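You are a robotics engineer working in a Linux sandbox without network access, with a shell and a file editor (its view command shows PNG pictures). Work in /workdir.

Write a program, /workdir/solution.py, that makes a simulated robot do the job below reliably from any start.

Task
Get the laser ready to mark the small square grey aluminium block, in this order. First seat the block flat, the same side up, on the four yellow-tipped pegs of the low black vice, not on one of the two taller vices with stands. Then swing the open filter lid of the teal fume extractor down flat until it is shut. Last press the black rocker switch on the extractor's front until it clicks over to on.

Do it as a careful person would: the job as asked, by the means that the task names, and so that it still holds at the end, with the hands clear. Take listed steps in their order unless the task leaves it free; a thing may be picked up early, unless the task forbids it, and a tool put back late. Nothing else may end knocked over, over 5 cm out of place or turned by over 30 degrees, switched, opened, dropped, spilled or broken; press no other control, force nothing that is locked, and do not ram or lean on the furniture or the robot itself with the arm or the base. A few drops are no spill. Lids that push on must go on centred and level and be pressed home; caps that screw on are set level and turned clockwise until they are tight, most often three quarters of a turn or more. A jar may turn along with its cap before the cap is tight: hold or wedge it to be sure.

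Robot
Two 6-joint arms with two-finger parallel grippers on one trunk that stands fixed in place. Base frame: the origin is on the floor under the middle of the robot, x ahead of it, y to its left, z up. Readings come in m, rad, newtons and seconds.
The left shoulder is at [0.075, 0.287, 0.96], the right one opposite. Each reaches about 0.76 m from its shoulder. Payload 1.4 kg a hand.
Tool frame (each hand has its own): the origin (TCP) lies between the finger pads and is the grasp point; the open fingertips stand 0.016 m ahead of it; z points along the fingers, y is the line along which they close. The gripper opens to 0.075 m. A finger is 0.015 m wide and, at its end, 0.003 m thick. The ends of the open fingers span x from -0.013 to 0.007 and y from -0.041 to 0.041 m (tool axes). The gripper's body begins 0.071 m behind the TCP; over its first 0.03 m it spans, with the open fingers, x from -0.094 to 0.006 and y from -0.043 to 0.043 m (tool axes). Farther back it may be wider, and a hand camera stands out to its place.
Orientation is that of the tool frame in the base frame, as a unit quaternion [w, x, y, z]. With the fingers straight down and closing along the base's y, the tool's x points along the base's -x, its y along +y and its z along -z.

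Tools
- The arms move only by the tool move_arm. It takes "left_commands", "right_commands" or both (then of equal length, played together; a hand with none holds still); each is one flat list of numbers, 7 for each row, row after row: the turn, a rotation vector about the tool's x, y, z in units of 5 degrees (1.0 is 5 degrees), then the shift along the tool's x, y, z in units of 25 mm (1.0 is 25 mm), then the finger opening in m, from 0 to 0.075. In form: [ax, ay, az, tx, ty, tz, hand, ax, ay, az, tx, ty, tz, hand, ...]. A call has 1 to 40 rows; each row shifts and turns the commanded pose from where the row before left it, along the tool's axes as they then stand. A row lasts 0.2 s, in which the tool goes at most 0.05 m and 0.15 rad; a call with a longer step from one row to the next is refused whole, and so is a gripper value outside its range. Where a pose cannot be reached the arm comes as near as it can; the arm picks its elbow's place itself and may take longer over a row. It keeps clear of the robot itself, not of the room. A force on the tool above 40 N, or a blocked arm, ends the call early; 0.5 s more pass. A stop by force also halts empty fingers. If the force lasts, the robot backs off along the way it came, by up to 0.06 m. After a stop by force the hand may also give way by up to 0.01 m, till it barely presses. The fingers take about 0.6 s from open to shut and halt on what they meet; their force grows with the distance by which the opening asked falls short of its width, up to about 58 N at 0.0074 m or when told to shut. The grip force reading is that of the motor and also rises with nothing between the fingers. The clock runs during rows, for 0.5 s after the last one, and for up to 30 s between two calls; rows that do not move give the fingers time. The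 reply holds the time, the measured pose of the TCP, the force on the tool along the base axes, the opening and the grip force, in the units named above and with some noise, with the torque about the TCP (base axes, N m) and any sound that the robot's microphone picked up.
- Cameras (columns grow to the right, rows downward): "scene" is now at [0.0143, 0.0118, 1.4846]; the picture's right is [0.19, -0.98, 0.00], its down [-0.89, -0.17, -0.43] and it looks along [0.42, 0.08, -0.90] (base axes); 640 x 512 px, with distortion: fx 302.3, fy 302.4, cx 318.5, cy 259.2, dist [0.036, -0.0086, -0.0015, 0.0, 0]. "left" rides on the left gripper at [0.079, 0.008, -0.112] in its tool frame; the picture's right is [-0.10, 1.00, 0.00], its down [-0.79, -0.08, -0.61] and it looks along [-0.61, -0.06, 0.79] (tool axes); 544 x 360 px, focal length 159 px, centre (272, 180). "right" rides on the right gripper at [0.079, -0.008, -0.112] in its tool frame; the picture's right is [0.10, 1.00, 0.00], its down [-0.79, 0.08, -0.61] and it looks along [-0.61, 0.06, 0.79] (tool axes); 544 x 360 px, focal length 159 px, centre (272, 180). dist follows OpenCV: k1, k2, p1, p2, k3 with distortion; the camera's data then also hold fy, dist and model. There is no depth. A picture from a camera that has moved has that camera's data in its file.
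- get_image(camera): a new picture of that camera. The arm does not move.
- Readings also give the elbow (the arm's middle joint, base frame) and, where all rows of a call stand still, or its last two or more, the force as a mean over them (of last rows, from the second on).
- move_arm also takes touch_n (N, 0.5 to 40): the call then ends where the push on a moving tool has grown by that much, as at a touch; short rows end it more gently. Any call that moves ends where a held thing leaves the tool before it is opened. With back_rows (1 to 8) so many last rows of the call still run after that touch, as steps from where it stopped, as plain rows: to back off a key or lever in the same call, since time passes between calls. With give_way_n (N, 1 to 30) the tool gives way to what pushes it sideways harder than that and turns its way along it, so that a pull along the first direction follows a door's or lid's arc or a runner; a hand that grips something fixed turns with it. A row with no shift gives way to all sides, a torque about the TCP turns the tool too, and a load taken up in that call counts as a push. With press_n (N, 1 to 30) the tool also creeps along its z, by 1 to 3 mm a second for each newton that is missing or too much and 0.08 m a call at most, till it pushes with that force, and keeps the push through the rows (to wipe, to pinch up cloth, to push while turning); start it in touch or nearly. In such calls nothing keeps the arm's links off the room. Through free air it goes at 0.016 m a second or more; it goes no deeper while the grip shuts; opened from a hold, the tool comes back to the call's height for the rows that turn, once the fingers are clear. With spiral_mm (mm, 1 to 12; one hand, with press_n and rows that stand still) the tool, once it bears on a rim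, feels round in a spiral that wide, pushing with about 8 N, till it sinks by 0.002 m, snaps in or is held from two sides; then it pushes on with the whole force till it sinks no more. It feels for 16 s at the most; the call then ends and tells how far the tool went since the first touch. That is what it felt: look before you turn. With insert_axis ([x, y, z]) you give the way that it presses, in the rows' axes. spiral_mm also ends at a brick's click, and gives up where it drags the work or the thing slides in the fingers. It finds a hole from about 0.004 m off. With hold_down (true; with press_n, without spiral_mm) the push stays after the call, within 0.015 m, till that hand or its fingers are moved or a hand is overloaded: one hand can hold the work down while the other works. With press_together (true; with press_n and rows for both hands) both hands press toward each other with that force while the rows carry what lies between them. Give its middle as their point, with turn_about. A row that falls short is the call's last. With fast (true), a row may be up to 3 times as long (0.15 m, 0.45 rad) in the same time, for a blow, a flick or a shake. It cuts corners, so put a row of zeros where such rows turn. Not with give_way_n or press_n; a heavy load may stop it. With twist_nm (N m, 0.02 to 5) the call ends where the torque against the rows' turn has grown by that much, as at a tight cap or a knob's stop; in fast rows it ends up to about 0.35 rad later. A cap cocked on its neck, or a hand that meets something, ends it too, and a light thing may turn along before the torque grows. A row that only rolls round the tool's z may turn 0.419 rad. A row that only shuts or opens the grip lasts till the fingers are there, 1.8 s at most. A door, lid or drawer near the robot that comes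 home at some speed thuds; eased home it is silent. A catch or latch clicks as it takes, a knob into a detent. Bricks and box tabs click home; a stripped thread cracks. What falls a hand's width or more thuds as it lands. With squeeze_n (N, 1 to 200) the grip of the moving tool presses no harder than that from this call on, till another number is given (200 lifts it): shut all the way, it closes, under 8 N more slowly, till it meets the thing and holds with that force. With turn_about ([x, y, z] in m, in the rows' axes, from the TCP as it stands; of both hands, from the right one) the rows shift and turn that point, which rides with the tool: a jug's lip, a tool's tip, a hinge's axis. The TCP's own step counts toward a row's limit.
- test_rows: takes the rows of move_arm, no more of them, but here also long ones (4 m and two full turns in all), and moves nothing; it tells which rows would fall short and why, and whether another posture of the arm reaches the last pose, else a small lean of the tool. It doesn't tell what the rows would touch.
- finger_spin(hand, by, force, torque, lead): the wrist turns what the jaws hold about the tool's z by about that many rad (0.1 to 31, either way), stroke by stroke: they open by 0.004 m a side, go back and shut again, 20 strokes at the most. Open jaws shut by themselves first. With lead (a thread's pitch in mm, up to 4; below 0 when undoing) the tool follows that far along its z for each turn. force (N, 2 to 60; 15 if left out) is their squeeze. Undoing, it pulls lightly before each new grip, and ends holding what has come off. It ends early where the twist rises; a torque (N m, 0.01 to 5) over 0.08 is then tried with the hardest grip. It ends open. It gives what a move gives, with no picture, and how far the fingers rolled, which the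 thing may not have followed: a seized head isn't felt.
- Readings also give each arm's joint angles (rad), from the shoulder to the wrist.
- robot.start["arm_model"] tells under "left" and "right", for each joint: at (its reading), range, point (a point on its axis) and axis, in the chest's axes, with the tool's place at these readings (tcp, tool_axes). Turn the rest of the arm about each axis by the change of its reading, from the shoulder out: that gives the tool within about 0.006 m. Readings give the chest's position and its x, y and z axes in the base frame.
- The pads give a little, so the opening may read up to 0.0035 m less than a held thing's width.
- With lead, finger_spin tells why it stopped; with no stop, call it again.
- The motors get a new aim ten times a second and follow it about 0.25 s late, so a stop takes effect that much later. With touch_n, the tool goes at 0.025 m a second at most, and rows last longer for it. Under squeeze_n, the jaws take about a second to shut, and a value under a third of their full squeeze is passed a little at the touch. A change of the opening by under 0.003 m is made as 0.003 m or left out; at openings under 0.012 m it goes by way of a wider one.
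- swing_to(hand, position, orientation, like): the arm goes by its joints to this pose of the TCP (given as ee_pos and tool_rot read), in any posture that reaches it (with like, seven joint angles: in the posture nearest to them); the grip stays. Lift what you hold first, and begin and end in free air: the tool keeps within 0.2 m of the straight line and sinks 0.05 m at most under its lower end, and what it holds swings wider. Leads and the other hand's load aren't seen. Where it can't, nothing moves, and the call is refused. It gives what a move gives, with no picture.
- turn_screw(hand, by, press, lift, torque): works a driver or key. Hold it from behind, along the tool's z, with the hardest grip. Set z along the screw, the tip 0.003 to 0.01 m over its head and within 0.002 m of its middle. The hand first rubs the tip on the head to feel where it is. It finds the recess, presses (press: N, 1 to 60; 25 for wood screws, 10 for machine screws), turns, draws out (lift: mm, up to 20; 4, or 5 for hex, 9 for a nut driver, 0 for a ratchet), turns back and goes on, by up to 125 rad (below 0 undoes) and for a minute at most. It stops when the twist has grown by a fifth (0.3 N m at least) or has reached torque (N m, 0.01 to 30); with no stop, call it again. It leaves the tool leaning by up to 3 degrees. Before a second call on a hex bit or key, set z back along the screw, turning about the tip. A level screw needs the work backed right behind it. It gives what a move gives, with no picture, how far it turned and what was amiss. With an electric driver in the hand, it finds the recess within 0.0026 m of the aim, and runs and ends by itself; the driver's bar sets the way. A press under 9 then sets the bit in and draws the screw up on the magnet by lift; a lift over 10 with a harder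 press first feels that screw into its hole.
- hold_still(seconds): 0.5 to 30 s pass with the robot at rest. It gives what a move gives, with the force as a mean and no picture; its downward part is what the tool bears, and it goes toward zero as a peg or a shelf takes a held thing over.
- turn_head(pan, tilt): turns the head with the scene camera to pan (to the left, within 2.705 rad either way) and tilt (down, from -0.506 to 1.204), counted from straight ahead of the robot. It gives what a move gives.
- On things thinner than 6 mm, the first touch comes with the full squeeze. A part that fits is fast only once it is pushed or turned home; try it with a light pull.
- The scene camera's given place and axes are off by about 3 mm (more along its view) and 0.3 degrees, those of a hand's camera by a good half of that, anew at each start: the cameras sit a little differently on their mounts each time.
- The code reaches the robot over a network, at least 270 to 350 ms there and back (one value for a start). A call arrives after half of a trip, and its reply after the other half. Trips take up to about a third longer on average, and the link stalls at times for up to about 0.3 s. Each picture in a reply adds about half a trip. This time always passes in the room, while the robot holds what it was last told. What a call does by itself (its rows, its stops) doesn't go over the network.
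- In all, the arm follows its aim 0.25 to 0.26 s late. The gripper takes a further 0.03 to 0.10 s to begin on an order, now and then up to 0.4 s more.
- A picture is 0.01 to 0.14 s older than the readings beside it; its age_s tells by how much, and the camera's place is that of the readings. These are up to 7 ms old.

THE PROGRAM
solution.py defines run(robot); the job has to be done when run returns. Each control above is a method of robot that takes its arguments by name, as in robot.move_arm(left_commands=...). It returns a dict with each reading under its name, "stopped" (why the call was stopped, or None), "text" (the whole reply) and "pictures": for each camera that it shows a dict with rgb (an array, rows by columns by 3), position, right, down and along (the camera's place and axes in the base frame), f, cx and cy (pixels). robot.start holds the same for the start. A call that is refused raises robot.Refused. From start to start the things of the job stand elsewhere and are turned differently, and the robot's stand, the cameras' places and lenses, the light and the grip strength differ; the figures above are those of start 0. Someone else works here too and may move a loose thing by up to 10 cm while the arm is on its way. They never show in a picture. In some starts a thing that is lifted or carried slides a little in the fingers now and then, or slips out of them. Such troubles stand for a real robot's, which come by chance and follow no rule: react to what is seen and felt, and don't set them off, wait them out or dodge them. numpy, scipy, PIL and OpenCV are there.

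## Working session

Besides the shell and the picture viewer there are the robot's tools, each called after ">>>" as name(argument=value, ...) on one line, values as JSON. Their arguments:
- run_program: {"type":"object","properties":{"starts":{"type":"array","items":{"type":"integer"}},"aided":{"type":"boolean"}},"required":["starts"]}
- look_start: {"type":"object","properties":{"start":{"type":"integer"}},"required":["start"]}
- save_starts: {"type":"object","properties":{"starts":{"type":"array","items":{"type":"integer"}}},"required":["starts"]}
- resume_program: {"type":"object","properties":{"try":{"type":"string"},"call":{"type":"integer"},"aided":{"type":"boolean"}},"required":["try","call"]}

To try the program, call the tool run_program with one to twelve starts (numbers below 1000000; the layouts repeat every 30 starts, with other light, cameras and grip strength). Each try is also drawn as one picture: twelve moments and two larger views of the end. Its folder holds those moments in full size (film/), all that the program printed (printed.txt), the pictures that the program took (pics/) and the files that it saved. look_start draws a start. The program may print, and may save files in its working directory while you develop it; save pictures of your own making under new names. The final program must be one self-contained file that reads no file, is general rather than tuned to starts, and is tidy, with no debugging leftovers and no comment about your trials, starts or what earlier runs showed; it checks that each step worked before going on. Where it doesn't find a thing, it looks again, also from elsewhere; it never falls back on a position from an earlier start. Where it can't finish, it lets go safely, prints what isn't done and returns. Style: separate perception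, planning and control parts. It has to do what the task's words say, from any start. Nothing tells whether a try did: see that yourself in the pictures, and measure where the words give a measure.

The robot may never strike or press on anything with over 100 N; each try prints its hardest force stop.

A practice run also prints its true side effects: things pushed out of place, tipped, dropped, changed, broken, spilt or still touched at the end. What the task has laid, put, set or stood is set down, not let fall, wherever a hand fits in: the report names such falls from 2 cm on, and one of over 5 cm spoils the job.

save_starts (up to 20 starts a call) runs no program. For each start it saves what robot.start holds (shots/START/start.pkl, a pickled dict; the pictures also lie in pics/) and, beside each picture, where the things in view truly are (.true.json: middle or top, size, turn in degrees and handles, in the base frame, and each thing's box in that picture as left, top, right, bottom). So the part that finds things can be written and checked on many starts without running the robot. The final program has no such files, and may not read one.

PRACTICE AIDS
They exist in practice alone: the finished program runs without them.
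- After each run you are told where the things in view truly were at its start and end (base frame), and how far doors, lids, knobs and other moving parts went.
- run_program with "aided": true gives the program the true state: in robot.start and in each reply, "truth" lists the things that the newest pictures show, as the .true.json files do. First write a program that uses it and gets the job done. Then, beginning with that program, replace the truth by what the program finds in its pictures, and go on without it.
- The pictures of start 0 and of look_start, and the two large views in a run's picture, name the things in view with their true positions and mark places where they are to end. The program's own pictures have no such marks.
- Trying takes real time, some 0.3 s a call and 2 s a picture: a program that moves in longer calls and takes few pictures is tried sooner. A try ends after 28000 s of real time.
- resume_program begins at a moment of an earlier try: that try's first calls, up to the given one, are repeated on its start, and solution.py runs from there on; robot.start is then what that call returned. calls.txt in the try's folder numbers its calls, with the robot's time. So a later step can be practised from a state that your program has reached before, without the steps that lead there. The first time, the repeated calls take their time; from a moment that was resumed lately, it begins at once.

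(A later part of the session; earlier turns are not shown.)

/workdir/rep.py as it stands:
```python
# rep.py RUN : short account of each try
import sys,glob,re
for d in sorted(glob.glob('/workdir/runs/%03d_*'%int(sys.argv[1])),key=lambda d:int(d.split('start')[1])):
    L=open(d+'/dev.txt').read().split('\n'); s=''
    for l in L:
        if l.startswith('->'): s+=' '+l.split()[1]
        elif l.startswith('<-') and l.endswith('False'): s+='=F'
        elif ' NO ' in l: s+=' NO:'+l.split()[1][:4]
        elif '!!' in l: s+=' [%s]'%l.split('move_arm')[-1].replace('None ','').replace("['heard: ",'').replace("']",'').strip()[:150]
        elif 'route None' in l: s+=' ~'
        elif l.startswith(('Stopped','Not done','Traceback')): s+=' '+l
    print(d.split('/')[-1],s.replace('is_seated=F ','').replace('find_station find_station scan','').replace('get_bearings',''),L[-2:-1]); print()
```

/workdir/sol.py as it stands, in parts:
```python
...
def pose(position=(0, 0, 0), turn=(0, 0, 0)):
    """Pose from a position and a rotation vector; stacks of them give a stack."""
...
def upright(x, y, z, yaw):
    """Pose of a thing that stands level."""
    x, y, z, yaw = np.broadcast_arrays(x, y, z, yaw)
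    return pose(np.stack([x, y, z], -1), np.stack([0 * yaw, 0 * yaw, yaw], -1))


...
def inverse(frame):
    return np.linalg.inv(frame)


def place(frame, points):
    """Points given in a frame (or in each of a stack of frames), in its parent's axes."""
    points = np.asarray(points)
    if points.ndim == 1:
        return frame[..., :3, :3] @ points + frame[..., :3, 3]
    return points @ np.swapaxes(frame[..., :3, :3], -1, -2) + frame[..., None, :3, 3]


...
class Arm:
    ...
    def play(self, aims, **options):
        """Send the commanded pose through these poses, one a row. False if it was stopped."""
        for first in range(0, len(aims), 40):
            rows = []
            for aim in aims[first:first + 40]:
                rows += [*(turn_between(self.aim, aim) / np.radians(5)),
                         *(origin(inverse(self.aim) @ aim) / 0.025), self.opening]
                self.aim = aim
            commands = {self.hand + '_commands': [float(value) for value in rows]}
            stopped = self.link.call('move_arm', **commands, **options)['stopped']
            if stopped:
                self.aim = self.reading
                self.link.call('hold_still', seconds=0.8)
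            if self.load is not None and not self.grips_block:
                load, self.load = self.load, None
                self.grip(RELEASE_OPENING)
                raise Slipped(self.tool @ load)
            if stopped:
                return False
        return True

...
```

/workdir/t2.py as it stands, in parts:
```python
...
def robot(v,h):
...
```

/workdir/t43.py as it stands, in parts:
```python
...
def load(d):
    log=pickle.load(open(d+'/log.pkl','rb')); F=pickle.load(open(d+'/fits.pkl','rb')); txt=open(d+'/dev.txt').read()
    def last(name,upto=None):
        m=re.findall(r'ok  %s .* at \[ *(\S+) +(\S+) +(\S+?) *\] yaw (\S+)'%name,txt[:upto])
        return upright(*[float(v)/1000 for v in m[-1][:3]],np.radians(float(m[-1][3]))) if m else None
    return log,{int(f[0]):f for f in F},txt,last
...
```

```bash
cd /workdir && cp cand_029.py solution.py; python rep.py 33; sed -n '/^-> put_down/,/^-> shut_lid/p' runs/033_start202743/dev.txt | cut -c1-190
```

```text
033_start202743   seat_block find_block scan pick_up close_in put_down lower_block find_block is_seated shut_lid swing_lid swing_lid [click] switch_on ~ press_rocker [click] check_block let_go ['END cpu 21.3 rss 152']

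033_start782154   seat_block find_block scan pick_up close_in put_down lower_block find_block is_seated shut_lid swing_lid swing_lid [click] switch_on press_rocker [click] check_block let_go ['END cpu 20.0 rss 157']

033_start950639   seat_block find_block scan pick_up close_in put_down lower_block NO:low find_block is_seated NO:low shut_lid swing_lid swing_lid [click] switch_on press_rocker [click] check_block let_go ['END cpu 19.8 rss 171']

-> put_down cpu 8.4
     route 3 room [19.9 26.4]
  43 l rows 16 tool [388.1 178.5 894.1] lag [-3.2  3.  -6.8] [-0.5  0.9 -0.1] F [0.4, 0.9, -2.8] w 39.4/53N
-> lower_block cpu 8.7
  44 PIC hand oriented True sup [0.77 0.73] len [185.  25.] corr [ 2.5 -0.2 -0.2] [ 0.  -0.5  0.4]
       ok  low vice q 1.47 sup 0.78 len 78 at [415.3 174.2 838. ] yaw -0.1 tilt 0.0 | off [-4.7  0.2] yaw -0.1 
       held q 1.00 sup 0.96 len 34 slid [-0.5  0.3  0. ] [ 0.1 -0.1 -0. ] sd [ 0.9  1.4 15. ] at [399.3 177.7 883.3] tilt 1.0 | off [-2.7  0.7 -0.7]
  51 l crept 7 calls to [406.5 174.7 873.5] miss [0.4 0.5 1. ] [ 0.1 -0.2 -0.2] F [-2.2, 0.8, 0.8]
  52 PIC hand oriented True sup [0.72 0.72] len [153.  25.] corr [ 0.1 -1.6  0.5] [ 0.  -0.2  0.1]
       ok  low vice q 1.52 sup 0.81 len 84 at [415.8 174.3 837.9] yaw 0.1 tilt 0.0 | off [-4.2  0.3] yaw 0.1 
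       held q 1.00 sup 0.90 len 35 slid [ 1.2 -0.  -0.6] [-0.   0.5 -0. ] sd [ 0.9  1.4 15.2] at [414.5 172.9 864.1] tilt 0.3 | off [-3.5  0.9 -0.9]
  57 l crept 5 calls to [408.1 174.9 864.9] miss [-0.7 -0.4  0.1] [ 0.1 -0.1 -0.1] F [0.0, -1.4, 2.1]
  58 PIC hand oriented True sup [0.75 0.76] len [150.  29.] corr [ 0.3  0.4 -0. ] [-0.1  0.1 -0. ]
       ok  low vice q 1.35 sup 0.71 len 74 at [415.7 174.1 837.8] yaw -0.0 tilt 0.0 | off [-4.3  0.1] yaw -0.0 
       held q 1.00 sup 0.90 len 35 slid [-0.8  0.2 -0.3] [-0.1 -0.8  0.2] sd [ 0.9  1.4 15. ] at [415.8 174.4 855. ] tilt 1.0 | off [-3.2  0.4 -0. ]
  62 l crept 4 calls to [407.8 174.5 857.1] miss [ 0.4 -0.4  1.4] [ 0.1 -0.4  0. ] F [-1.7, 1.2, 1.5]
  63 PIC hand oriented True sup [0.74 0.77] len [148.  31.] corr [-0.6  0.5 -0.2] [ 0.  -0.   0.1]
       ok  low vice q 1.20 sup 0.63 len 65 at [415.7 174.1 837.8] yaw -0.1 tilt 0.0 | off [-4.3  0.1] yaw -0.1 
       held q 1.00 sup 0.93 len 35 slid [-0.1  0.1  0.6] [-0.   0.4  0. ] sd [ 0.9  1.4 14.5] at [416.2 174.3 847.8] tilt 0.1 | off [-3.8  1.3 -0.2]
<- lower_block True
   let go [416.2 174.3 847.8] [416.2 174.3 847.8]
  64 l rows 3 tool [408.6 175.  859.1] lag [-1.  -0.7  1.3] [0.2 0.1 0.2] F [-3.2, 0.8, 0.3] w 56.3/0N
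  65 l rows 6 tool [385.9 176.3 893.2] lag [-0.9  1.7 -5.3] [-0.3  0.7  0.3] F [0.4, 1.2, -3.1] w 56.3/0N
-> find_block cpu 9.7
     grip cost 1.0 pitch 45 op 66 slope 24
     grip cost 1643.1 pitch 70 op 55 slope 62
     route 1 room [21.7 49.1]
  66 l rows 4 tool [362.9 175.3 945.5] lag [-0.6  0.6 -4.9] [-0.1  0.5  0.2] F [3.4, 0.8, -2.7] w 56.3/0N
  67 PIC hand oriented True sup [0.78 0.85] len [221.  37.] corr [0.6 0.8 0.1] [-0.3  0.1 -0.2]
       ok  aluminium block q 1.27 sup 0.67 len 41 at [416.5 174.1 847.8] yaw 0.0 tilt 0.9 | off [-3.5  1.1] yaw -1.0 
<- find_block left
-> is_seated cpu 11.1
<- is_seated True
-> shut_lid cpu 11.1
```

```bash
cd /workdir && cat > sheet.py <<'E'
import cv2, numpy as np, glob, os, sys
run,a,b=sys.argv[1],int(sys.argv[2]),int(sys.argv[3])
fs=[f for f in sorted(glob.glob('runs/%s/pics/*.png'%run)) if 'scene' not in f and a<=int(os.path.basename(f)[:3])<=b]
ims=[]
for f in fs:
    im=cv2.imread(f)[50:230,182:362]; im=cv2.resize(im,None,fx=1.7,fy=1.7,interpolation=cv2.INTER_CUBIC)
    cv2.putText(im,os.path.basename(f)[:-4],(5,20),0,0.6,(0,255,255),2); ims.append(im)
while len(ims)%5: ims.append(0*ims[0])
cv2.imwrite(sys.argv[4],np.vstack([np.hstack(ims[i:i+5]) for i in range(0,len(ims),5)]))
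E
for s in 202743 782154 950639 80567; do ls runs/032_start$s/pics/*.png | xargs -n1 basename | sed 's/.png//' | tr '\n' ' '; echo; done; python sheet.py 032_start202743 30 95 v/a.png;  python sheet.py 032_start782154 30 175 v/b.png; python sheet.py 032_start950639 20 70 v/c.png; sed -n '/^-> lower_block/,/^-> shut_lid/p' runs/033_start950639/dev.txt | cut -c1-190
```

```text
000_left 000_right 000_scene 002_scene 007_scene 009_scene 011_scene 014_left 016_left 023_left 025_left 035_left 043_left 056_left 059_left 070_left 077_left 083_left 088_left 093_right 097_right 106_right 124_right 128_right 136_right 153_right 156_right 164_right 187_scene 
000_left 000_right 000_scene 002_scene 007_scene 009_scene 011_scene 014_left 016_left 028_left 039_left 056_left 058_left 068_left 094_left 097_left 106_left 116_left 130_left 133_left 147_left 156_left 162_left 166_left 170_right 174_right 182_right 199_right 202_right 211_right 226_right 230_right 238_right 256_scene 
000_left 000_right 000_scene 002_scene 007_scene 009_scene 011_scene 014_left 016_left 028_left 036_left 055_left 057_left 069_left 077_left 093_left 096_left 104_left 110_left 116_left 121_left 122_left 126_right 129_right 138_right 156_right 158_right 166_right 183_right 187_right 197_right 218_scene 
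000_left 000_right 000_scene 002_scene 007_scene 009_scene 011_scene 014_left 016_left 026_left 034_left 048_left 051_left 065_left 071_left 078_left 083_left 088_right 092_right 100_right 118_right 121_right 131_right 147_right 151_right 155_right 158_right 165_right 184_scene 
-> lower_block cpu 8.0
  44 PIC hand oriented True sup [0.73 0.72] len [165.  27.] corr [-8.   1.4 -0.7] [0.2 0.  0.4]
       NO  low vice q 0.85 sup 0.45 len 83 at [469.2 171.1 837.9] yaw 1.4 tilt 0.0 | off [-0.8 -2.9] yaw 1.4 
       ok  low vice q 1.33 sup 0.80 len 85 at [463.3 171.1 838. ] yaw 0.8 tilt 0.0 | off [-6.7 -2.9] yaw 0.8 next [0.99 0.75]
       held q 1.00 sup 0.96 len 27 slid [-0.3 -0.8  1.4] [-0.2 -1.1 -0.2] sd [ 1.3  1.8 74.4] at [457.4 174.1 889.4] tilt 0.5 | off [-6.6 -1.9  0.4]
  53 l crept 9 calls to [451.9 167.7 874.7] miss [-1.8  2.3 -3.9] [-0.3  0.7  0.1] F [-0.8, -0.1, -0.3]
  54 PIC hand oriented True sup [0.72 0.8 ] len [144.  31.] corr [ 0.5  0.6 -0.1] [-0.  -0.1 -0.1]
       ok  low vice q 1.36 sup 0.72 len 83 at [463.5 171.4 837.9] yaw 0.8 tilt 0.0 | off [-6.5 -2.6] yaw 0.8 
       held q 1.00 sup 0.93 len 35 slid [-0.2  0.2  0.5] [0.  1.4 0.1] sd [ 0.9  1.4 13.6] at [462.3 174.2 858.7] tilt 2.2 | off [-4.7 -1.8 -0.3]
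  60 l crept 6 calls to [451.3 167.8 865.4] miss [-0.4  0.6 -1.9] [0.1 0.1 0. ] F [1.1, 0.2, 0.3]
  61 PIC hand oriented True sup [0.68 0.79] len [140.  29.] corr [ 0.9  2.7 -0.4] [0.  0.2 0.2]
       ok  low vice q 1.16 sup 0.61 len 76 at [463.8 171.2 838. ] yaw 0.7 tilt 0.0 | off [-6.2 -2.8] yaw 0.7 
       held q 1.00 sup 0.93 len 27 slid [-0.1 -0.2 -0.2] [-0.1  0.1  0.1] sd [ 1.3  1.9 74.4] at [463.7 174.5 851.8] tilt 0.3 | off [-4.3 -2.5 -0.2]
  64 l crept 3 calls to [451.7 167.9 858.2] miss [0.4 0.6 0.7] [-0.1 -0.3  0. ] F [2.7, -0.6, -0.1]
  65 PIC hand oriented True sup [0.65 0.76] len [141.  28.] corr [0.4 0.  0.2] [-0.  -0.1  0.1]
       ok  low vice q 1.19 sup 0.63 len 66 at [464.1 171.5 837.9] yaw 0.7 tilt 0.0 | off [-5.9 -2.5] yaw 0.7 
       held q 1.00 sup 0.97 len 35 slid [0.2 0.  0.6] [ 0.2  0.  -0.4] sd [ 0.9  1.4 13.2] at [465.  171.8 847.5] tilt 0.4 | off [-4.  -1.2 -0.5]
<- lower_block True
   let go [465.  171.8 847.5] [465.  171.8 847.5]
  66 l rows 3 tool [452.6 168.9 859.2] lag [-2.   2.8  0. ] [-0.1  0.5  0.2] F [-0.3, 0.0, 0.8] w 56.3/0N
  67 l rows 6 tool [432.  167.9 896. ] lag [ 1.5 -0.1 -2.2] [0.3 0.  0.3] F [3.0, -0.2, -2.0] w 56.3/0N
-> find_block cpu 9.6
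     grip cost 1.0 pitch 41 op 66 slope 28
     grip cost 2227.6 pitch 70 op 51 slope 68
     route 1 room [26.  54.4]
  68 l rows 4 tool [412.6 170.6 945.9] lag [-0.  -0.6 -4.8] [-0.3  0.2  0.8] F [0.1, -0.7, -4.3] w 56.3/0N
  69 PIC hand oriented True sup [0.82 0.83] len [222.  35.] corr [ 6.7 -3.9 -0.5] [-0.  -0.2 -0.1]
       ok  aluminium block q 1.33 sup 0.71 len 42 at [468.9 171.3 848.5] yaw 0.6 tilt 1.7 | off [-0.1 -1.7] yaw -0.4 
<- find_block left
-> is_seated cpu 10.9
  70 PIC hand oriented True sup [0.82 0.83] len [222.  35.] corr [ 0.3 -0.   0.2] [ 0.1 -0.   0. ]
       NO  low vice q 0.80 sup 0.43 len 50 at [465.4 172.1 837.9] yaw 0.3 tilt 0.0 | off [-4.6 -1.9] yaw 0.3 
       ok  low vice q 1.11 sup 0.67 len 48 at [471.2 170.4 838. ] yaw -2.2 tilt 0.0 | off [ 1.2 -3.6] yaw -2.2 next [0.53 0.  ]
       ok  aluminium block q 1.35 sup 0.72 len 42 at [469.7 171.1 848.4] yaw 0.6 tilt 1.7 | off [ 0.7 -1.9] yaw -0.4 
<- is_seated True
-> shut_lid cpu 11.6
```

View /workdir/v/a.png

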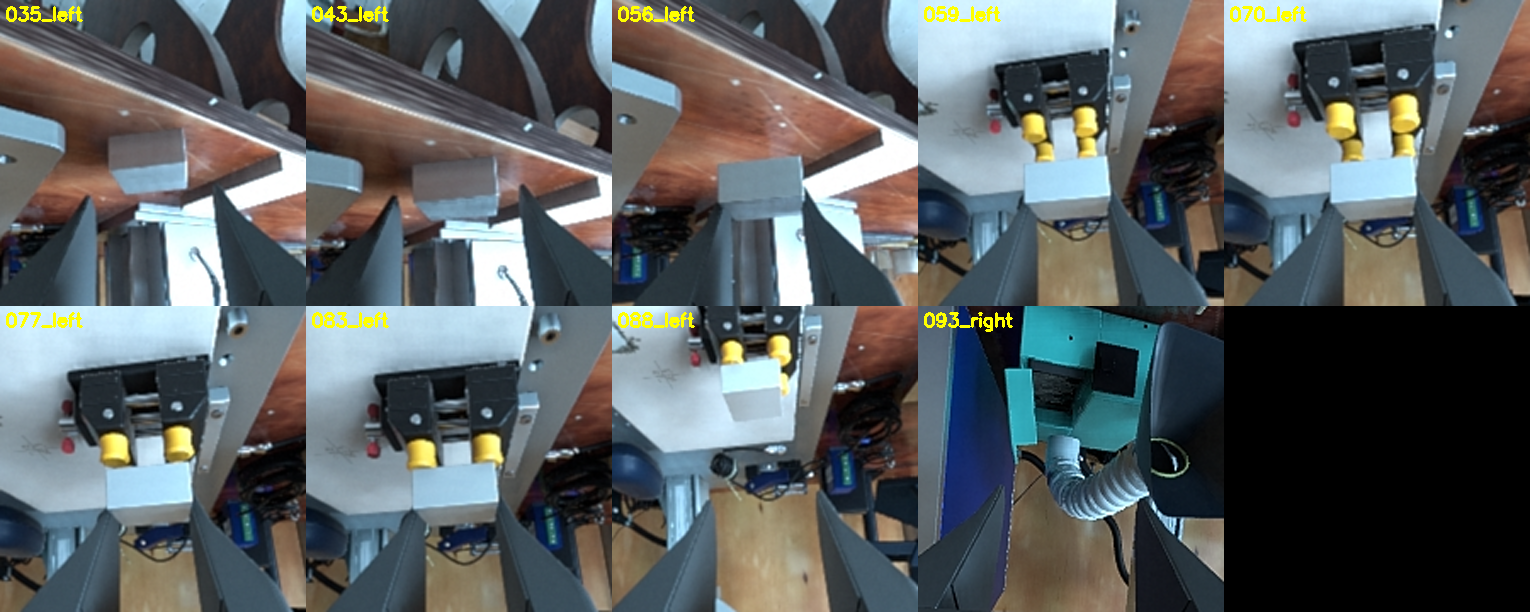

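View /workdir/v/b.png

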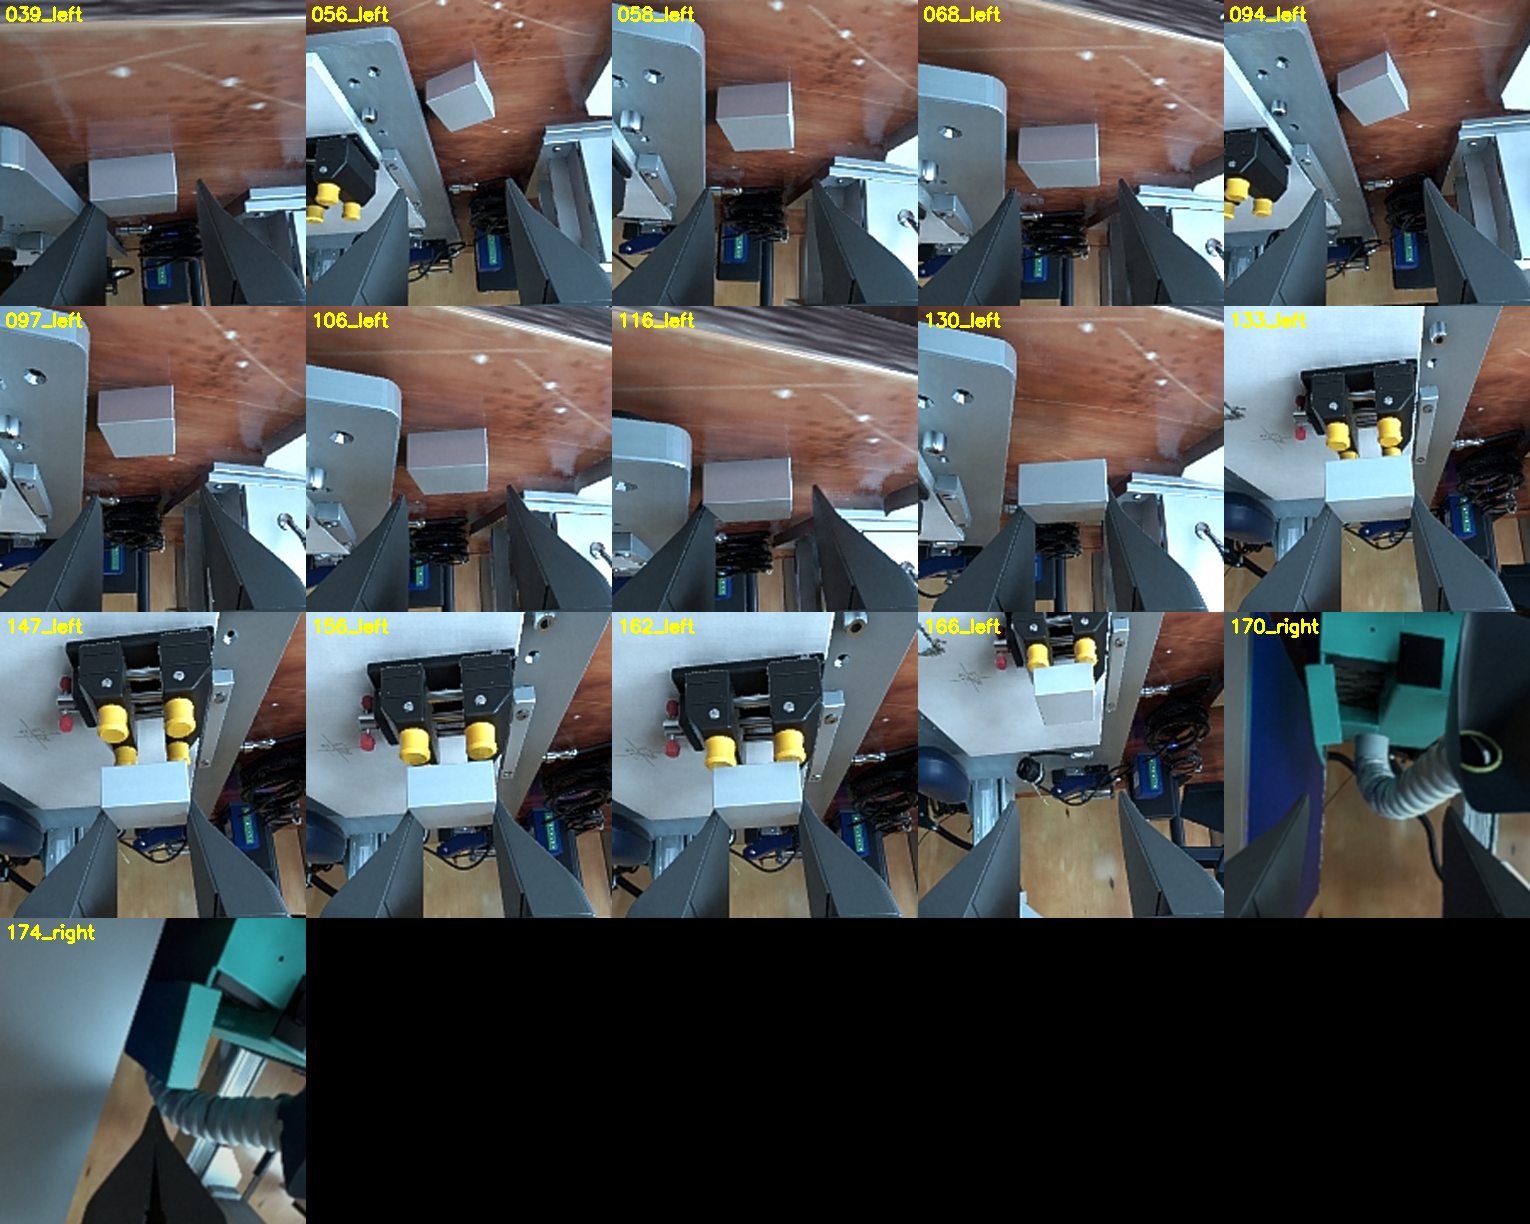

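View /workdir/v/c.png

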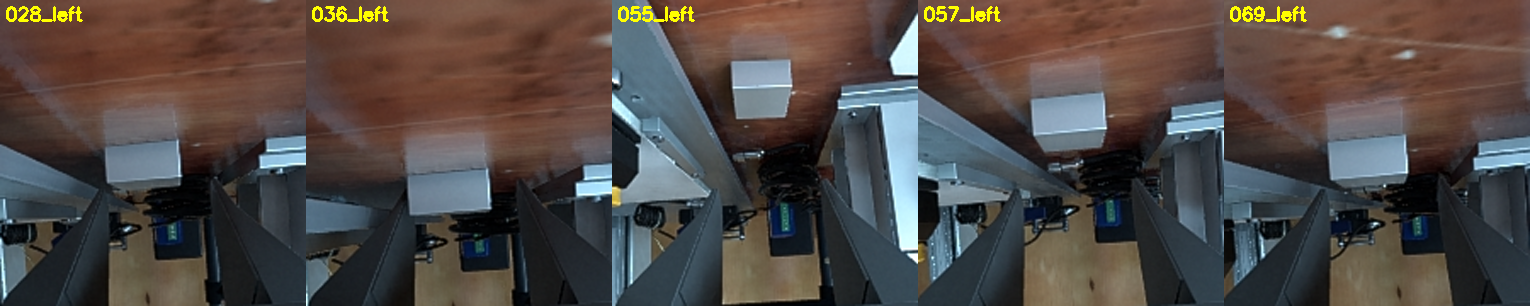

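```bash
cd /workdir && sed -n 62,76p runs/032_start202743/calls.txt | tr '\n' ';'; echo; echo; sed -n 28,80p runs/032_start782154/calls.txt | tr '\n' ';' | sed 's/move_arm/m/g'; cat > solution.py <<'E'
def run(robot):
    s = robot.start
    print({k: s.get(k) for k in ('left_ee_pos', 'left_opening', 'left_ft_force', 'stopped')})
    reply = robot.get_image(camera='left')
    print([t for t in reply.get('truth') or [] if t['name'] == 'aluminium block'])
E
```

```text
62 87.9 s move_arm;63 88.9 s move_arm;64 89.9 s move_arm;65 90.4 s get_image;66 91.8 s move_arm;67 92.8 s move_arm;68 93.8 s move_arm;69 94.8 s move_arm;70 95.1 s get_image;71 97.2 s move_arm;72 99.2 s move_arm;73 102.1 s move_arm;74 102.4 s get_image;75 106.0 s move_arm;76 110.8 s move_arm;

28 43.8 s m;29 44.8 s m;30 45.9 s m;31 46.9 s m;32 47.9 s m;33 48.2 s get_image;34 50.2 s m;35 51.5 s m;36 52.5 s m;37 53.5 s m;38 54.5 s m;39 55.5 s m;40 56.6 s m;41 57.6 s m;42 58.6 s m;43 59.6 s m;44 60.6 s m;45 62.4 s m;46 66.2 s m;47 66.5 s get_image;48 69.3 s m;49 69.6 s get_image;50 71.0 s m;51 72.0 s m;52 73.0 s m;53 74.0 s m;54 75.0 s m;55 76.0 s m;56 77.0 s m;57 77.3 s get_image;58 78.6 s m;59 79.7 s m;60 80.7 s m;61 81.7 s m;62 82.7 s m;63 83.7 s m;64 84.7 s m;65 85.8 s m;66 87.6 s m;67 89.2 s m;68 90.6 s m;69 91.6 s m;70 92.6 s m;71 93.6 s m;72 94.6 s m;73 95.7 s m;74 96.7 s m;75 97.7 s m;76 98.7 s m;77 99.7 s m;78 103.2 s m;79 103.6 s get_image;80 106.4 s m;
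```

>>> resume_program(try="032_start202743", call=69, aided=true)

```text
start 202743: the program ran to its end; ended at 95 s after 1 calls; force stops 0; side effects: alu block is still touched; picture: runs/034_start202743/film.png
truly, at the start (base frame, m): aluminium block middle [0.393, 0.339, 0.76], turned 130.0 degrees; flat peg vice pegs top [0.42, 0.174, 0.824], turned -90.0 degrees; extractor filter lid middle [0.57, -0.301, 0.854], turned to 80.0 degrees (shut 0.0, open 88.0); extractor switch middle [0.526, -0.213, 0.804], turned to -12.0 degrees (shut -12.0, open 12.0); mouse menu button middle [0.433, -0.204, 0.775], slid to -0.0 (shut 0.0, open 0.001); mouse click button middle [0.436, -0.227, 0.775], slid to -0.0 (shut 0.0, open 0.001); lens cap middle [0.472, 0.079, 1.09], turned -90.0 degrees; key strap middle [0.494, -0.347, 1.098]; flat peg vice screw middle [0.42, 0.127, 0.802], turned to 0.0 degrees (shut 0.0, open 360.0); flat peg vice jaw middle [0.42, 0.154, 0.811], slid to -0.0 (shut -0.018, open 0.002); wireless mouse middle [0.453, -0.214, 0.767], turned -83.0 degrees; flat peg vice middle [0.42, 0.172, 0.811], turned -90.0 degrees; wooden stick middle [0.439, -0.132, 0.753], turned -90.0 degrees; long hex key middle [0.454, -0.147, 0.752], turned -90.0 degrees; laser key middle [0.472, -0.4, 1.113], turned to -0.0 degrees (shut 0.0, open 90.0); short hex key middle [0.467, -0.152, 0.752], turned -90.0 degrees
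truly, at the end (base frame, m): aluminium block middle [0.419, 0.173, 0.848], turned 92.0 degrees; flat peg vice pegs top [0.42, 0.174, 0.824], turned -90.0 degrees; extractor filter lid middle [0.57, -0.301, 0.854], turned to 80.0 degrees (shut 0.0, open 88.0); extractor switch middle [0.526, -0.213, 0.804], turned to -12.0 degrees (shut -12.0, open 12.0); flat peg vice jaw middle [0.42, 0.154, 0.811], slid to -0.0 (shut -0.018, open 0.002); flat peg vice middle [0.42, 0.172, 0.811], turned -90.0 degrees; flat peg vice screw middle [0.42, 0.127, 0.802], turned to -0.0 degrees (shut 0.0, open 360.0); stop screw middle [0.388, 0.222, 0.779], turned -90.0 degrees; white backing tile middle [0.492, 0.106, 0.78], turned -90.0 degrees; tray side clamp middle [0.491, 0.259, 0.976], slid to 0.0 (shut 0.0, open 0.064); key strap middle [0.494, -0.347, 1.098]; laser key middle [0.472, -0.4, 1.113], turned to -0.0 degrees (shut 0.0, open 90.0); round metal plug middle [0.559, 0.28, 0.758], turned -86.0 degrees; emergency stop middle [0.469, -0.455, 1.116], slid to 0.0 (shut 0.0, open 0.007); spare key middle [0.531, -0.362, 1.174], turned -91.0 degrees; motor lead middle [0.556, 0.328, 0.756]
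truly, parts that move: extractor filter lid turns from 0 (shut) to 88 (open) degrees: 80 at the start, 80 to 80 on the way, 80 at the end; extractor switch turns from -12 (shut) to 12 (open) degrees: -12 at the start, -12 to -12 on the way, -12 at the end; mouse menu button slides from 0 (shut) to 1 (open) mm: -0 at the start, -0 to -0 on the way, -0 at the end; mouse click button slides from 0 (shut) to 1 (open) mm: -0 at the start, -0 to -0 on the way, -0 at the end; flat peg vice screw turns from 0 (shut) to 360 (open) degrees: 0 at the start, 0 to 0 on the way, -0 at the end; flat peg vice jaw slides from -18 (shut) to 2 (open) mm: -0 at the start, -0 to -0 on the way, -0 at the end; laser key turns from 0 (shut) to 90 (open) degrees: -0 at the start, -0 to -0 on the way, -0 at the end; tray side clamp slides from 0 (shut) to 64 (open) mm: 0 at the start, 0 to 0 on the way, 0 at the end
{'left_ee_pos': [0.4158, 0.1714, 0.8636], 'left_opening': 0.0394, 'left_ft_force': [-3.7, 3.1, 0.3], 'stopped': None}
[{'name': 'aluminium block', 'centre': [0.419, 0.173, 0.848], 'size': [0.04, 0.04, 0.02], 'yaw': 92.0, 'tilt': 0, 'foot_top_z': [0.838, 0.858]}]
```

>>> resume_program(try="032_start202743", call=71, aided=true)

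```text
start 202743: the program ran to its end; ended at 98 s after 1 calls; force stops 0; side effects: none; picture: runs/035_start202743/film.png
truly, at the start (base frame, m): aluminium block middle [0.393, 0.339, 0.76], turned 130.0 degrees; flat peg vice pegs top [0.42, 0.174, 0.824], turned -90.0 degrees; extractor filter lid middle [0.57, -0.301, 0.854], turned to 80.0 degrees (shut 0.0, open 88.0); extractor switch middle [0.526, -0.213, 0.804], turned to -12.0 degrees (shut -12.0, open 12.0); mouse menu button middle [0.433, -0.204, 0.775], slid to -0.0 (shut 0.0, open 0.001); mouse click button middle [0.436, -0.227, 0.775], slid to -0.0 (shut 0.0, open 0.001); lens cap middle [0.472, 0.079, 1.09], turned -90.0 degrees; key strap middle [0.494, -0.347, 1.098]; flat peg vice screw middle [0.42, 0.127, 0.802], turned to 0.0 degrees (shut 0.0, open 360.0); flat peg vice jaw middle [0.42, 0.154, 0.811], slid to -0.0 (shut -0.018, open 0.002); wireless mouse middle [0.453, -0.214, 0.767], turned -83.0 degrees; flat peg vice middle [0.42, 0.172, 0.811], turned -90.0 degrees; wooden stick middle [0.439, -0.132, 0.753], turned -90.0 degrees; long hex key middle [0.454, -0.147, 0.752], turned -90.0 degrees; laser key middle [0.472, -0.4, 1.113], turned to -0.0 degrees (shut 0.0, open 90.0); short hex key middle [0.467, -0.152, 0.752], turned -90.0 degrees
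truly, at the end (base frame, m): aluminium block middle [0.42, 0.169, 0.848], turned 91.0 degrees; flat peg vice pegs top [0.42, 0.174, 0.824], turned -90.0 degrees; extractor filter lid middle [0.57, -0.301, 0.854], turned to 80.0 degrees (shut 0.0, open 88.0); extractor switch middle [0.526, -0.213, 0.804], turned to -12.0 degrees (shut -12.0, open 12.0); flat peg vice jaw middle [0.42, 0.154, 0.811], slid to 0.0 (shut -0.018, open 0.002); flat peg vice middle [0.42, 0.172, 0.811], turned -90.0 degrees; flat peg vice screw middle [0.42, 0.127, 0.802], turned to -0.0 degrees (shut 0.0, open 360.0); stop screw middle [0.388, 0.222, 0.779], turned -90.0 degrees; white backing tile middle [0.492, 0.106, 0.78], turned -90.0 degrees; tray side clamp middle [0.491, 0.259, 0.976], slid to 0.0 (shut 0.0, open 0.064); key strap middle [0.494, -0.347, 1.098]; laser key middle [0.472, -0.4, 1.113], turned to -0.0 degrees (shut 0.0, open 90.0); round metal plug middle [0.559, 0.28, 0.758], turned -86.0 degrees; emergency stop middle [0.469, -0.455, 1.116], slid to 0.0 (shut 0.0, open 0.007); motor lead middle [0.556, 0.328, 0.756]; spare key middle [0.531, -0.362, 1.174], turned -91.0 degrees
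truly, parts that move: extractor filter lid turns from 0 (shut) to 88 (open) degrees: 80 at the start, 80 to 80 on the way, 80 at the end; extractor switch turns from -12 (shut) to 12 (open) degrees: -12 at the start, -12 to -12 on the way, -12 at the end; mouse menu button slides from 0 (shut) to 1 (open) mm: -0 at the start, -0 to -0 on the way, -0 at the end; mouse click button slides from 0 (shut) to 1 (open) mm: -0 at the start, -0 to -0 on the way, -0 at the end; flat peg vice screw turns from 0 (shut) to 360 (open) degrees: 0 at the start, 0 to 0 on the way, -0 at the end; flat peg vice jaw slides from -18 (shut) to 2 (open) mm: -0 at the start, -0 to -0 on the way, 0 at the end; laser key turns from 0 (shut) to 90 (open) degrees: -0 at the start, -0 to -0 on the way, -0 at the end; tray side clamp slides from 0 (shut) to 64 (open) mm: 0 at the start, 0 to 0 on the way, 0 at the end
{'left_ee_pos': [0.4179, 0.1713, 0.8647], 'left_opening': 0.0563, 'left_ft_force': [-1.9, 2.1, 0.4], 'stopped': None}
[{'name': 'aluminium block', 'centre': [0.42, 0.169, 0.848], 'size': [0.04, 0.04, 0.02], 'yaw': 91.0, 'tilt': 0, 'foot_top_z': [0.838, 0.858]}]
```

>>> resume_program(try="032_start782154", call=44, aided=true)

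```text
start 782154: the program ran to its end; ended at 61 s after 1 calls; force stops 0; side effects: none; picture: runs/036_start782154/film.png
truly, at the start (base frame, m): aluminium block middle [0.41, 0.334, 0.76], turned -84.0 degrees; flat peg vice pegs top [0.42, 0.224, 0.824], turned -90.0 degrees; extractor filter lid middle [0.57, -0.251, 0.854], turned to 80.0 degrees (shut 0.0, open 88.0); extractor switch middle [0.526, -0.163, 0.804], turned to -12.0 degrees (shut -12.0, open 12.0); key strap middle [0.494, -0.297, 1.098]; laser key middle [0.472, -0.35, 1.113], turned to -0.0 degrees (shut 0.0, open 90.0); lens cap middle [0.472, 0.129, 1.09], turned -90.0 degrees; emergency stop middle [0.469, -0.405, 1.116], slid to 0.0 (shut 0.0, open 0.007); flat peg vice screw middle [0.42, 0.177, 0.802], turned to 0.0 degrees (shut 0.0, open 360.0); flat peg vice jaw middle [0.42, 0.204, 0.811], slid to -0.0 (shut -0.018, open 0.002); mouse click button middle [0.436, -0.177, 0.775], slid to -0.0 (shut 0.0, open 0.001); mouse menu button middle [0.433, -0.154, 0.775], slid to -0.0 (shut 0.0, open 0.001); spare key middle [0.531, -0.312, 1.174], turned -91.0 degrees; flat peg vice middle [0.42, 0.222, 0.811], turned -90.0 degrees; wireless mouse middle [0.453, -0.164, 0.767], turned -83.0 degrees; laser source button middle [0.485, -0.464, 1.117], slid to -0.0 (shut 0.0, open 0.003)
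truly, at the end (base frame, m): aluminium block middle [0.401, 0.339, 0.76], turned -69.0 degrees; flat peg vice pegs top [0.42, 0.224, 0.824], turned -90.0 degrees; extractor filter lid middle [0.57, -0.251, 0.854], turned to 80.0 degrees (shut 0.0, open 88.0); extractor switch middle [0.526, -0.163, 0.804], turned to -12.0 degrees (shut -12.0, open 12.0); stop screw middle [0.388, 0.272, 0.779], turned -90.0 degrees; flat peg vice middle [0.42, 0.222, 0.811], turned -90.0 degrees; flat peg vice jaw middle [0.42, 0.204, 0.811], slid to -0.0 (shut -0.018, open 0.002); white plastic block middle [0.381, 0.468, 0.757], turned -90.0 degrees; flat peg vice screw middle [0.42, 0.177, 0.802], turned to 0.0 degrees (shut 0.0, open 360.0); key strap middle [0.494, -0.297, 1.098]; round metal plug middle [0.559, 0.33, 0.758], turned -86.0 degrees; motor lead middle [0.556, 0.378, 0.756]; laser key middle [0.472, -0.35, 1.113], turned to -0.0 degrees (shut 0.0, open 90.0); lens locker door middle [0.456, 0.517, 0.827], turned to 0.0 degrees (shut 0.0, open 100.0); tray side clamp middle [0.491, 0.309, 0.976], slid to 0.0 (shut 0.0, open 0.064); white backing tile middle [0.492, 0.156, 0.78], turned -90.0 degrees
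truly, parts that move: extractor filter lid turns from 0 (shut) to 88 (open) degrees: 80 at the start, 80 to 80 on the way, 80 at the end; extractor switch turns from -12 (shut) to 12 (open) degrees: -12 at the start, -12 to -12 on the way, -12 at the end; laser key turns from 0 (shut) to 90 (open) degrees: -0 at the start, -0 to -0 on the way, -0 at the end; emergency stop slides from 0 (shut) to 7 (open) mm: 0 at the start, 0 to 0 on the way, 0 at the end; flat peg vice screw turns from 0 (shut) to 360 (open) degrees: 0 at the start, 0 to 0 on the way, 0 at the end; flat peg vice jaw slides from -18 (shut) to 2 (open) mm: -0 at the start, -0 to -0 on the way, -0 at the end; mouse click button slides from 0 (shut) to 1 (open) mm: -0 at the start, -0 to -0 on the way, -0 at the end; mouse menu button slides from 0 (shut) to 1 (open) mm: -0 at the start, -0 to -0 on the way, -0 at the end
{'left_ee_pos': [0.3981, 0.3354, 0.8067], 'left_opening': 0.0303, 'left_ft_force': [1.6, -0.7, -3.1], 'stopped': None}
[{'name': 'aluminium block', 'centre': [0.401, 0.339, 0.76], 'size': [0.04, 0.04, 0.02], 'yaw': -69.0, 'tilt': 0, 'foot_top_z': [0.75, 0.77]}]
```

```bash
cd /workdir && cp solution.py probe.py && cp cand_029.py solution.py
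```

```text
(no output)
```

```bash
cd /workdir && cat > t50.py <<'E'
import pickle,glob,numpy as np,sys
from sol import *
np.set_printoptions(precision=3,suppress=True,linewidth=200)
def rd(r,h):
    w,x,y,z=r[h+'_tool_rot']; return pose(r[h+'_ee_pos'],Rotation.from_quat([x,y,z,w]).as_rotvec())
for d in sorted(sum((glob.glob('runs/%s_*'%n) for n in sys.argv[1:]),[])):
    try: L=pickle.load(open(d+'/log.pkl','rb'))
    except Exception: continue
    T={}
    for r in L:
        for t in r.get('truth') or []: T.setdefault(t['name'],t)
    if 'flat peg vice pegs' not in T: continue
    v=T['flat peg vice pegs']; S=upright(*v['top'][:2],0.75,np.radians(v['yaw']+90))@pose((0.072,-0.068,0))
    prev=L[0]; pts=[]; blk=None; load=None
    for r in L[1:]:
        for t in r.get('truth') or []:
            if t['name']=='aluminium block': blk=np.array(t['centre'])
        if 'left_ee_pos' not in r: continue
        for h in('left','right'):
            if r['tool']=='move_arm' and h+'_commands' in r['args']:
                held=abs(prev[h+'_opening']-.04)<.004 and prev[h+'_finger_force']>20
                if held:
                    if load is None: load=place(inverse(rd(prev,h)),blk)
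                    A=rd(prev,h)
                    for row in np.reshape(r['args'][h+'_commands'],(-1,7)):
                        A=A@pose(row[3:6]*.025,row[:3]*np.radians(5)); pts.append(place(inverse(S),place(A,load)))
                else: load=None
        prev=r
    if not pts: continue
    p=np.array(pts); i=p[:,0].argmin()
    print(d[5:].ljust(17),'start x %.3f'%p[0,0],'min',p[i],'rows past -0.16: %d of %d'%((p[:,0]<-.16).sum(),len(p)),'top %.3f'%p[:,2].max())
E
python t50.py 022 023 024 026 027 028 033
```

```text
022_start10       start x -0.023 min [-0.087  0.065  0.107] rows past -0.16: 0 of 38 top 0.116
022_start13       start x -0.116 min [-0.136  0.234  0.05 ] rows past -0.16: 0 of 36 top 0.122
022_start16       start x -0.104 min [-0.122  0.207  0.051] rows past -0.16: 0 of 35 top 0.122
022_start17       start x -0.079 min [-0.095  0.217  0.049] rows past -0.16: 0 of 40 top 0.122
022_start18       start x -0.079 min [-0.121  0.193  0.038] rows past -0.16: 0 of 37 top 0.126
022_start19       start x -0.042 min [-0.1    0.169  0.071] rows past -0.16: 0 of 45 top 0.134
023_start10       start x -0.084 min [-0.101  0.198  0.055] rows past -0.16: 0 of 49 top 0.134
023_start22       start x -0.111 min [-0.148  0.209  0.114] rows past -0.16: 0 of 45 top 0.128
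023_start23       start x -0.048 min [-0.133  0.196  0.047] rows past -0.16: 0 of 42 top 0.132
023_start25       start x -0.098 min [-0.144  0.181  0.063] rows past -0.16: 0 of 42 top 0.135
023_start26       start x -0.094 min [-0.108  0.172  0.121] rows past -0.16: 0 of 38 top 0.133
023_start27       start x -0.141 min [-0.154  0.225  0.056] rows past -0.16: 0 of 37 top 0.133
026_start10       start x -0.085 min [-0.107  0.066  0.118] rows past -0.16: 0 of 43 top 0.132
026_start19       start x -0.038 min [-0.108  0.2    0.105] rows past -0.16: 0 of 43 top 0.140
026_start2        start x -0.040 min [-0.238  0.283  0.247] rows past -0.16: 11 of 194 top 0.247
026_start29       start x -0.033 min [-0.132  0.164  0.117] rows past -0.16: 0 of 43 top 0.138
026_start3        start x -0.104 min [-0.155  0.229  0.041] rows past -0.16: 0 of 47 top 0.136
026_start5        start x -0.087 min [-0.138  0.168  0.094] rows past -0.16: 0 of 47 top 0.166
027_start1        start x -0.092 min [-0.114  0.186  0.085] rows past -0.16: 0 of 44 top 0.127
027_start14       start x 0.008 min [-0.108  0.209  0.03 ] rows past -0.16: 0 of 47 top 0.128
027_start2        start x -0.043 min [-0.114  0.232  0.062] rows past -0.16: 0 of 46 top 0.138
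027_start24       start x -0.071 min [-0.115  0.227  0.089] rows past -0.16: 0 of 51 top 0.168
027_start28       start x -0.004 min [-0.096  0.2    0.077] rows past -0.16: 0 of 40 top 0.134
027_start9        start x -0.026 min [-0.098  0.218  0.088] rows past -0.16: 0 of 43 top 0.137
028_start100      start x -0.078 min [-0.107  0.065  0.123] rows past -0.16: 0 of 52 top 0.131
028_start104      start x -0.037 min [-0.118  0.177  0.051] rows past -0.16: 0 of 44 top 0.129
028_start107      start x -0.148 min [-0.156  0.23   0.054] rows past -0.16: 0 of 45 top 0.127
028_start118      start x -0.003 min [-0.09   0.217  0.06 ] rows past -0.16: 0 of 46 top 0.132
028_start9        start x -0.025 min [-0.115  0.222  0.039] rows past -0.16: 0 of 45 top 0.136
028_start92       start x -0.037 min [-0.113  0.234  0.062] rows past -0.16: 0 of 46 top 0.137
033_start202743   start x -0.099 min [-0.153  0.229  0.043] rows past -0.16: 0 of 46 top 0.138
033_start782154   start x -0.077 min [-0.144  0.178  0.101] rows past -0.16: 0 of 48 top 0.139
033_start950639   start x -0.030 min [-0.169  0.182  0.088] rows past -0.16: 2 of 51 top 0.168
```

```bash
cd /workdir && cmp solution.py cand_029.py && echo identical && python3 -c "import ast;ast.parse(open('solution.py').read());print('parses')" && wc -l solution.py && grep -nE "open\(|np\.load|imread|pickle|truth|imwrite|\.save\(" solution.py; grep -niE "#.*(trial|start [0-9]|earlier run|debug)" solution.py; echo done
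```

```text
identical
parses
1889 solution.py
done
```

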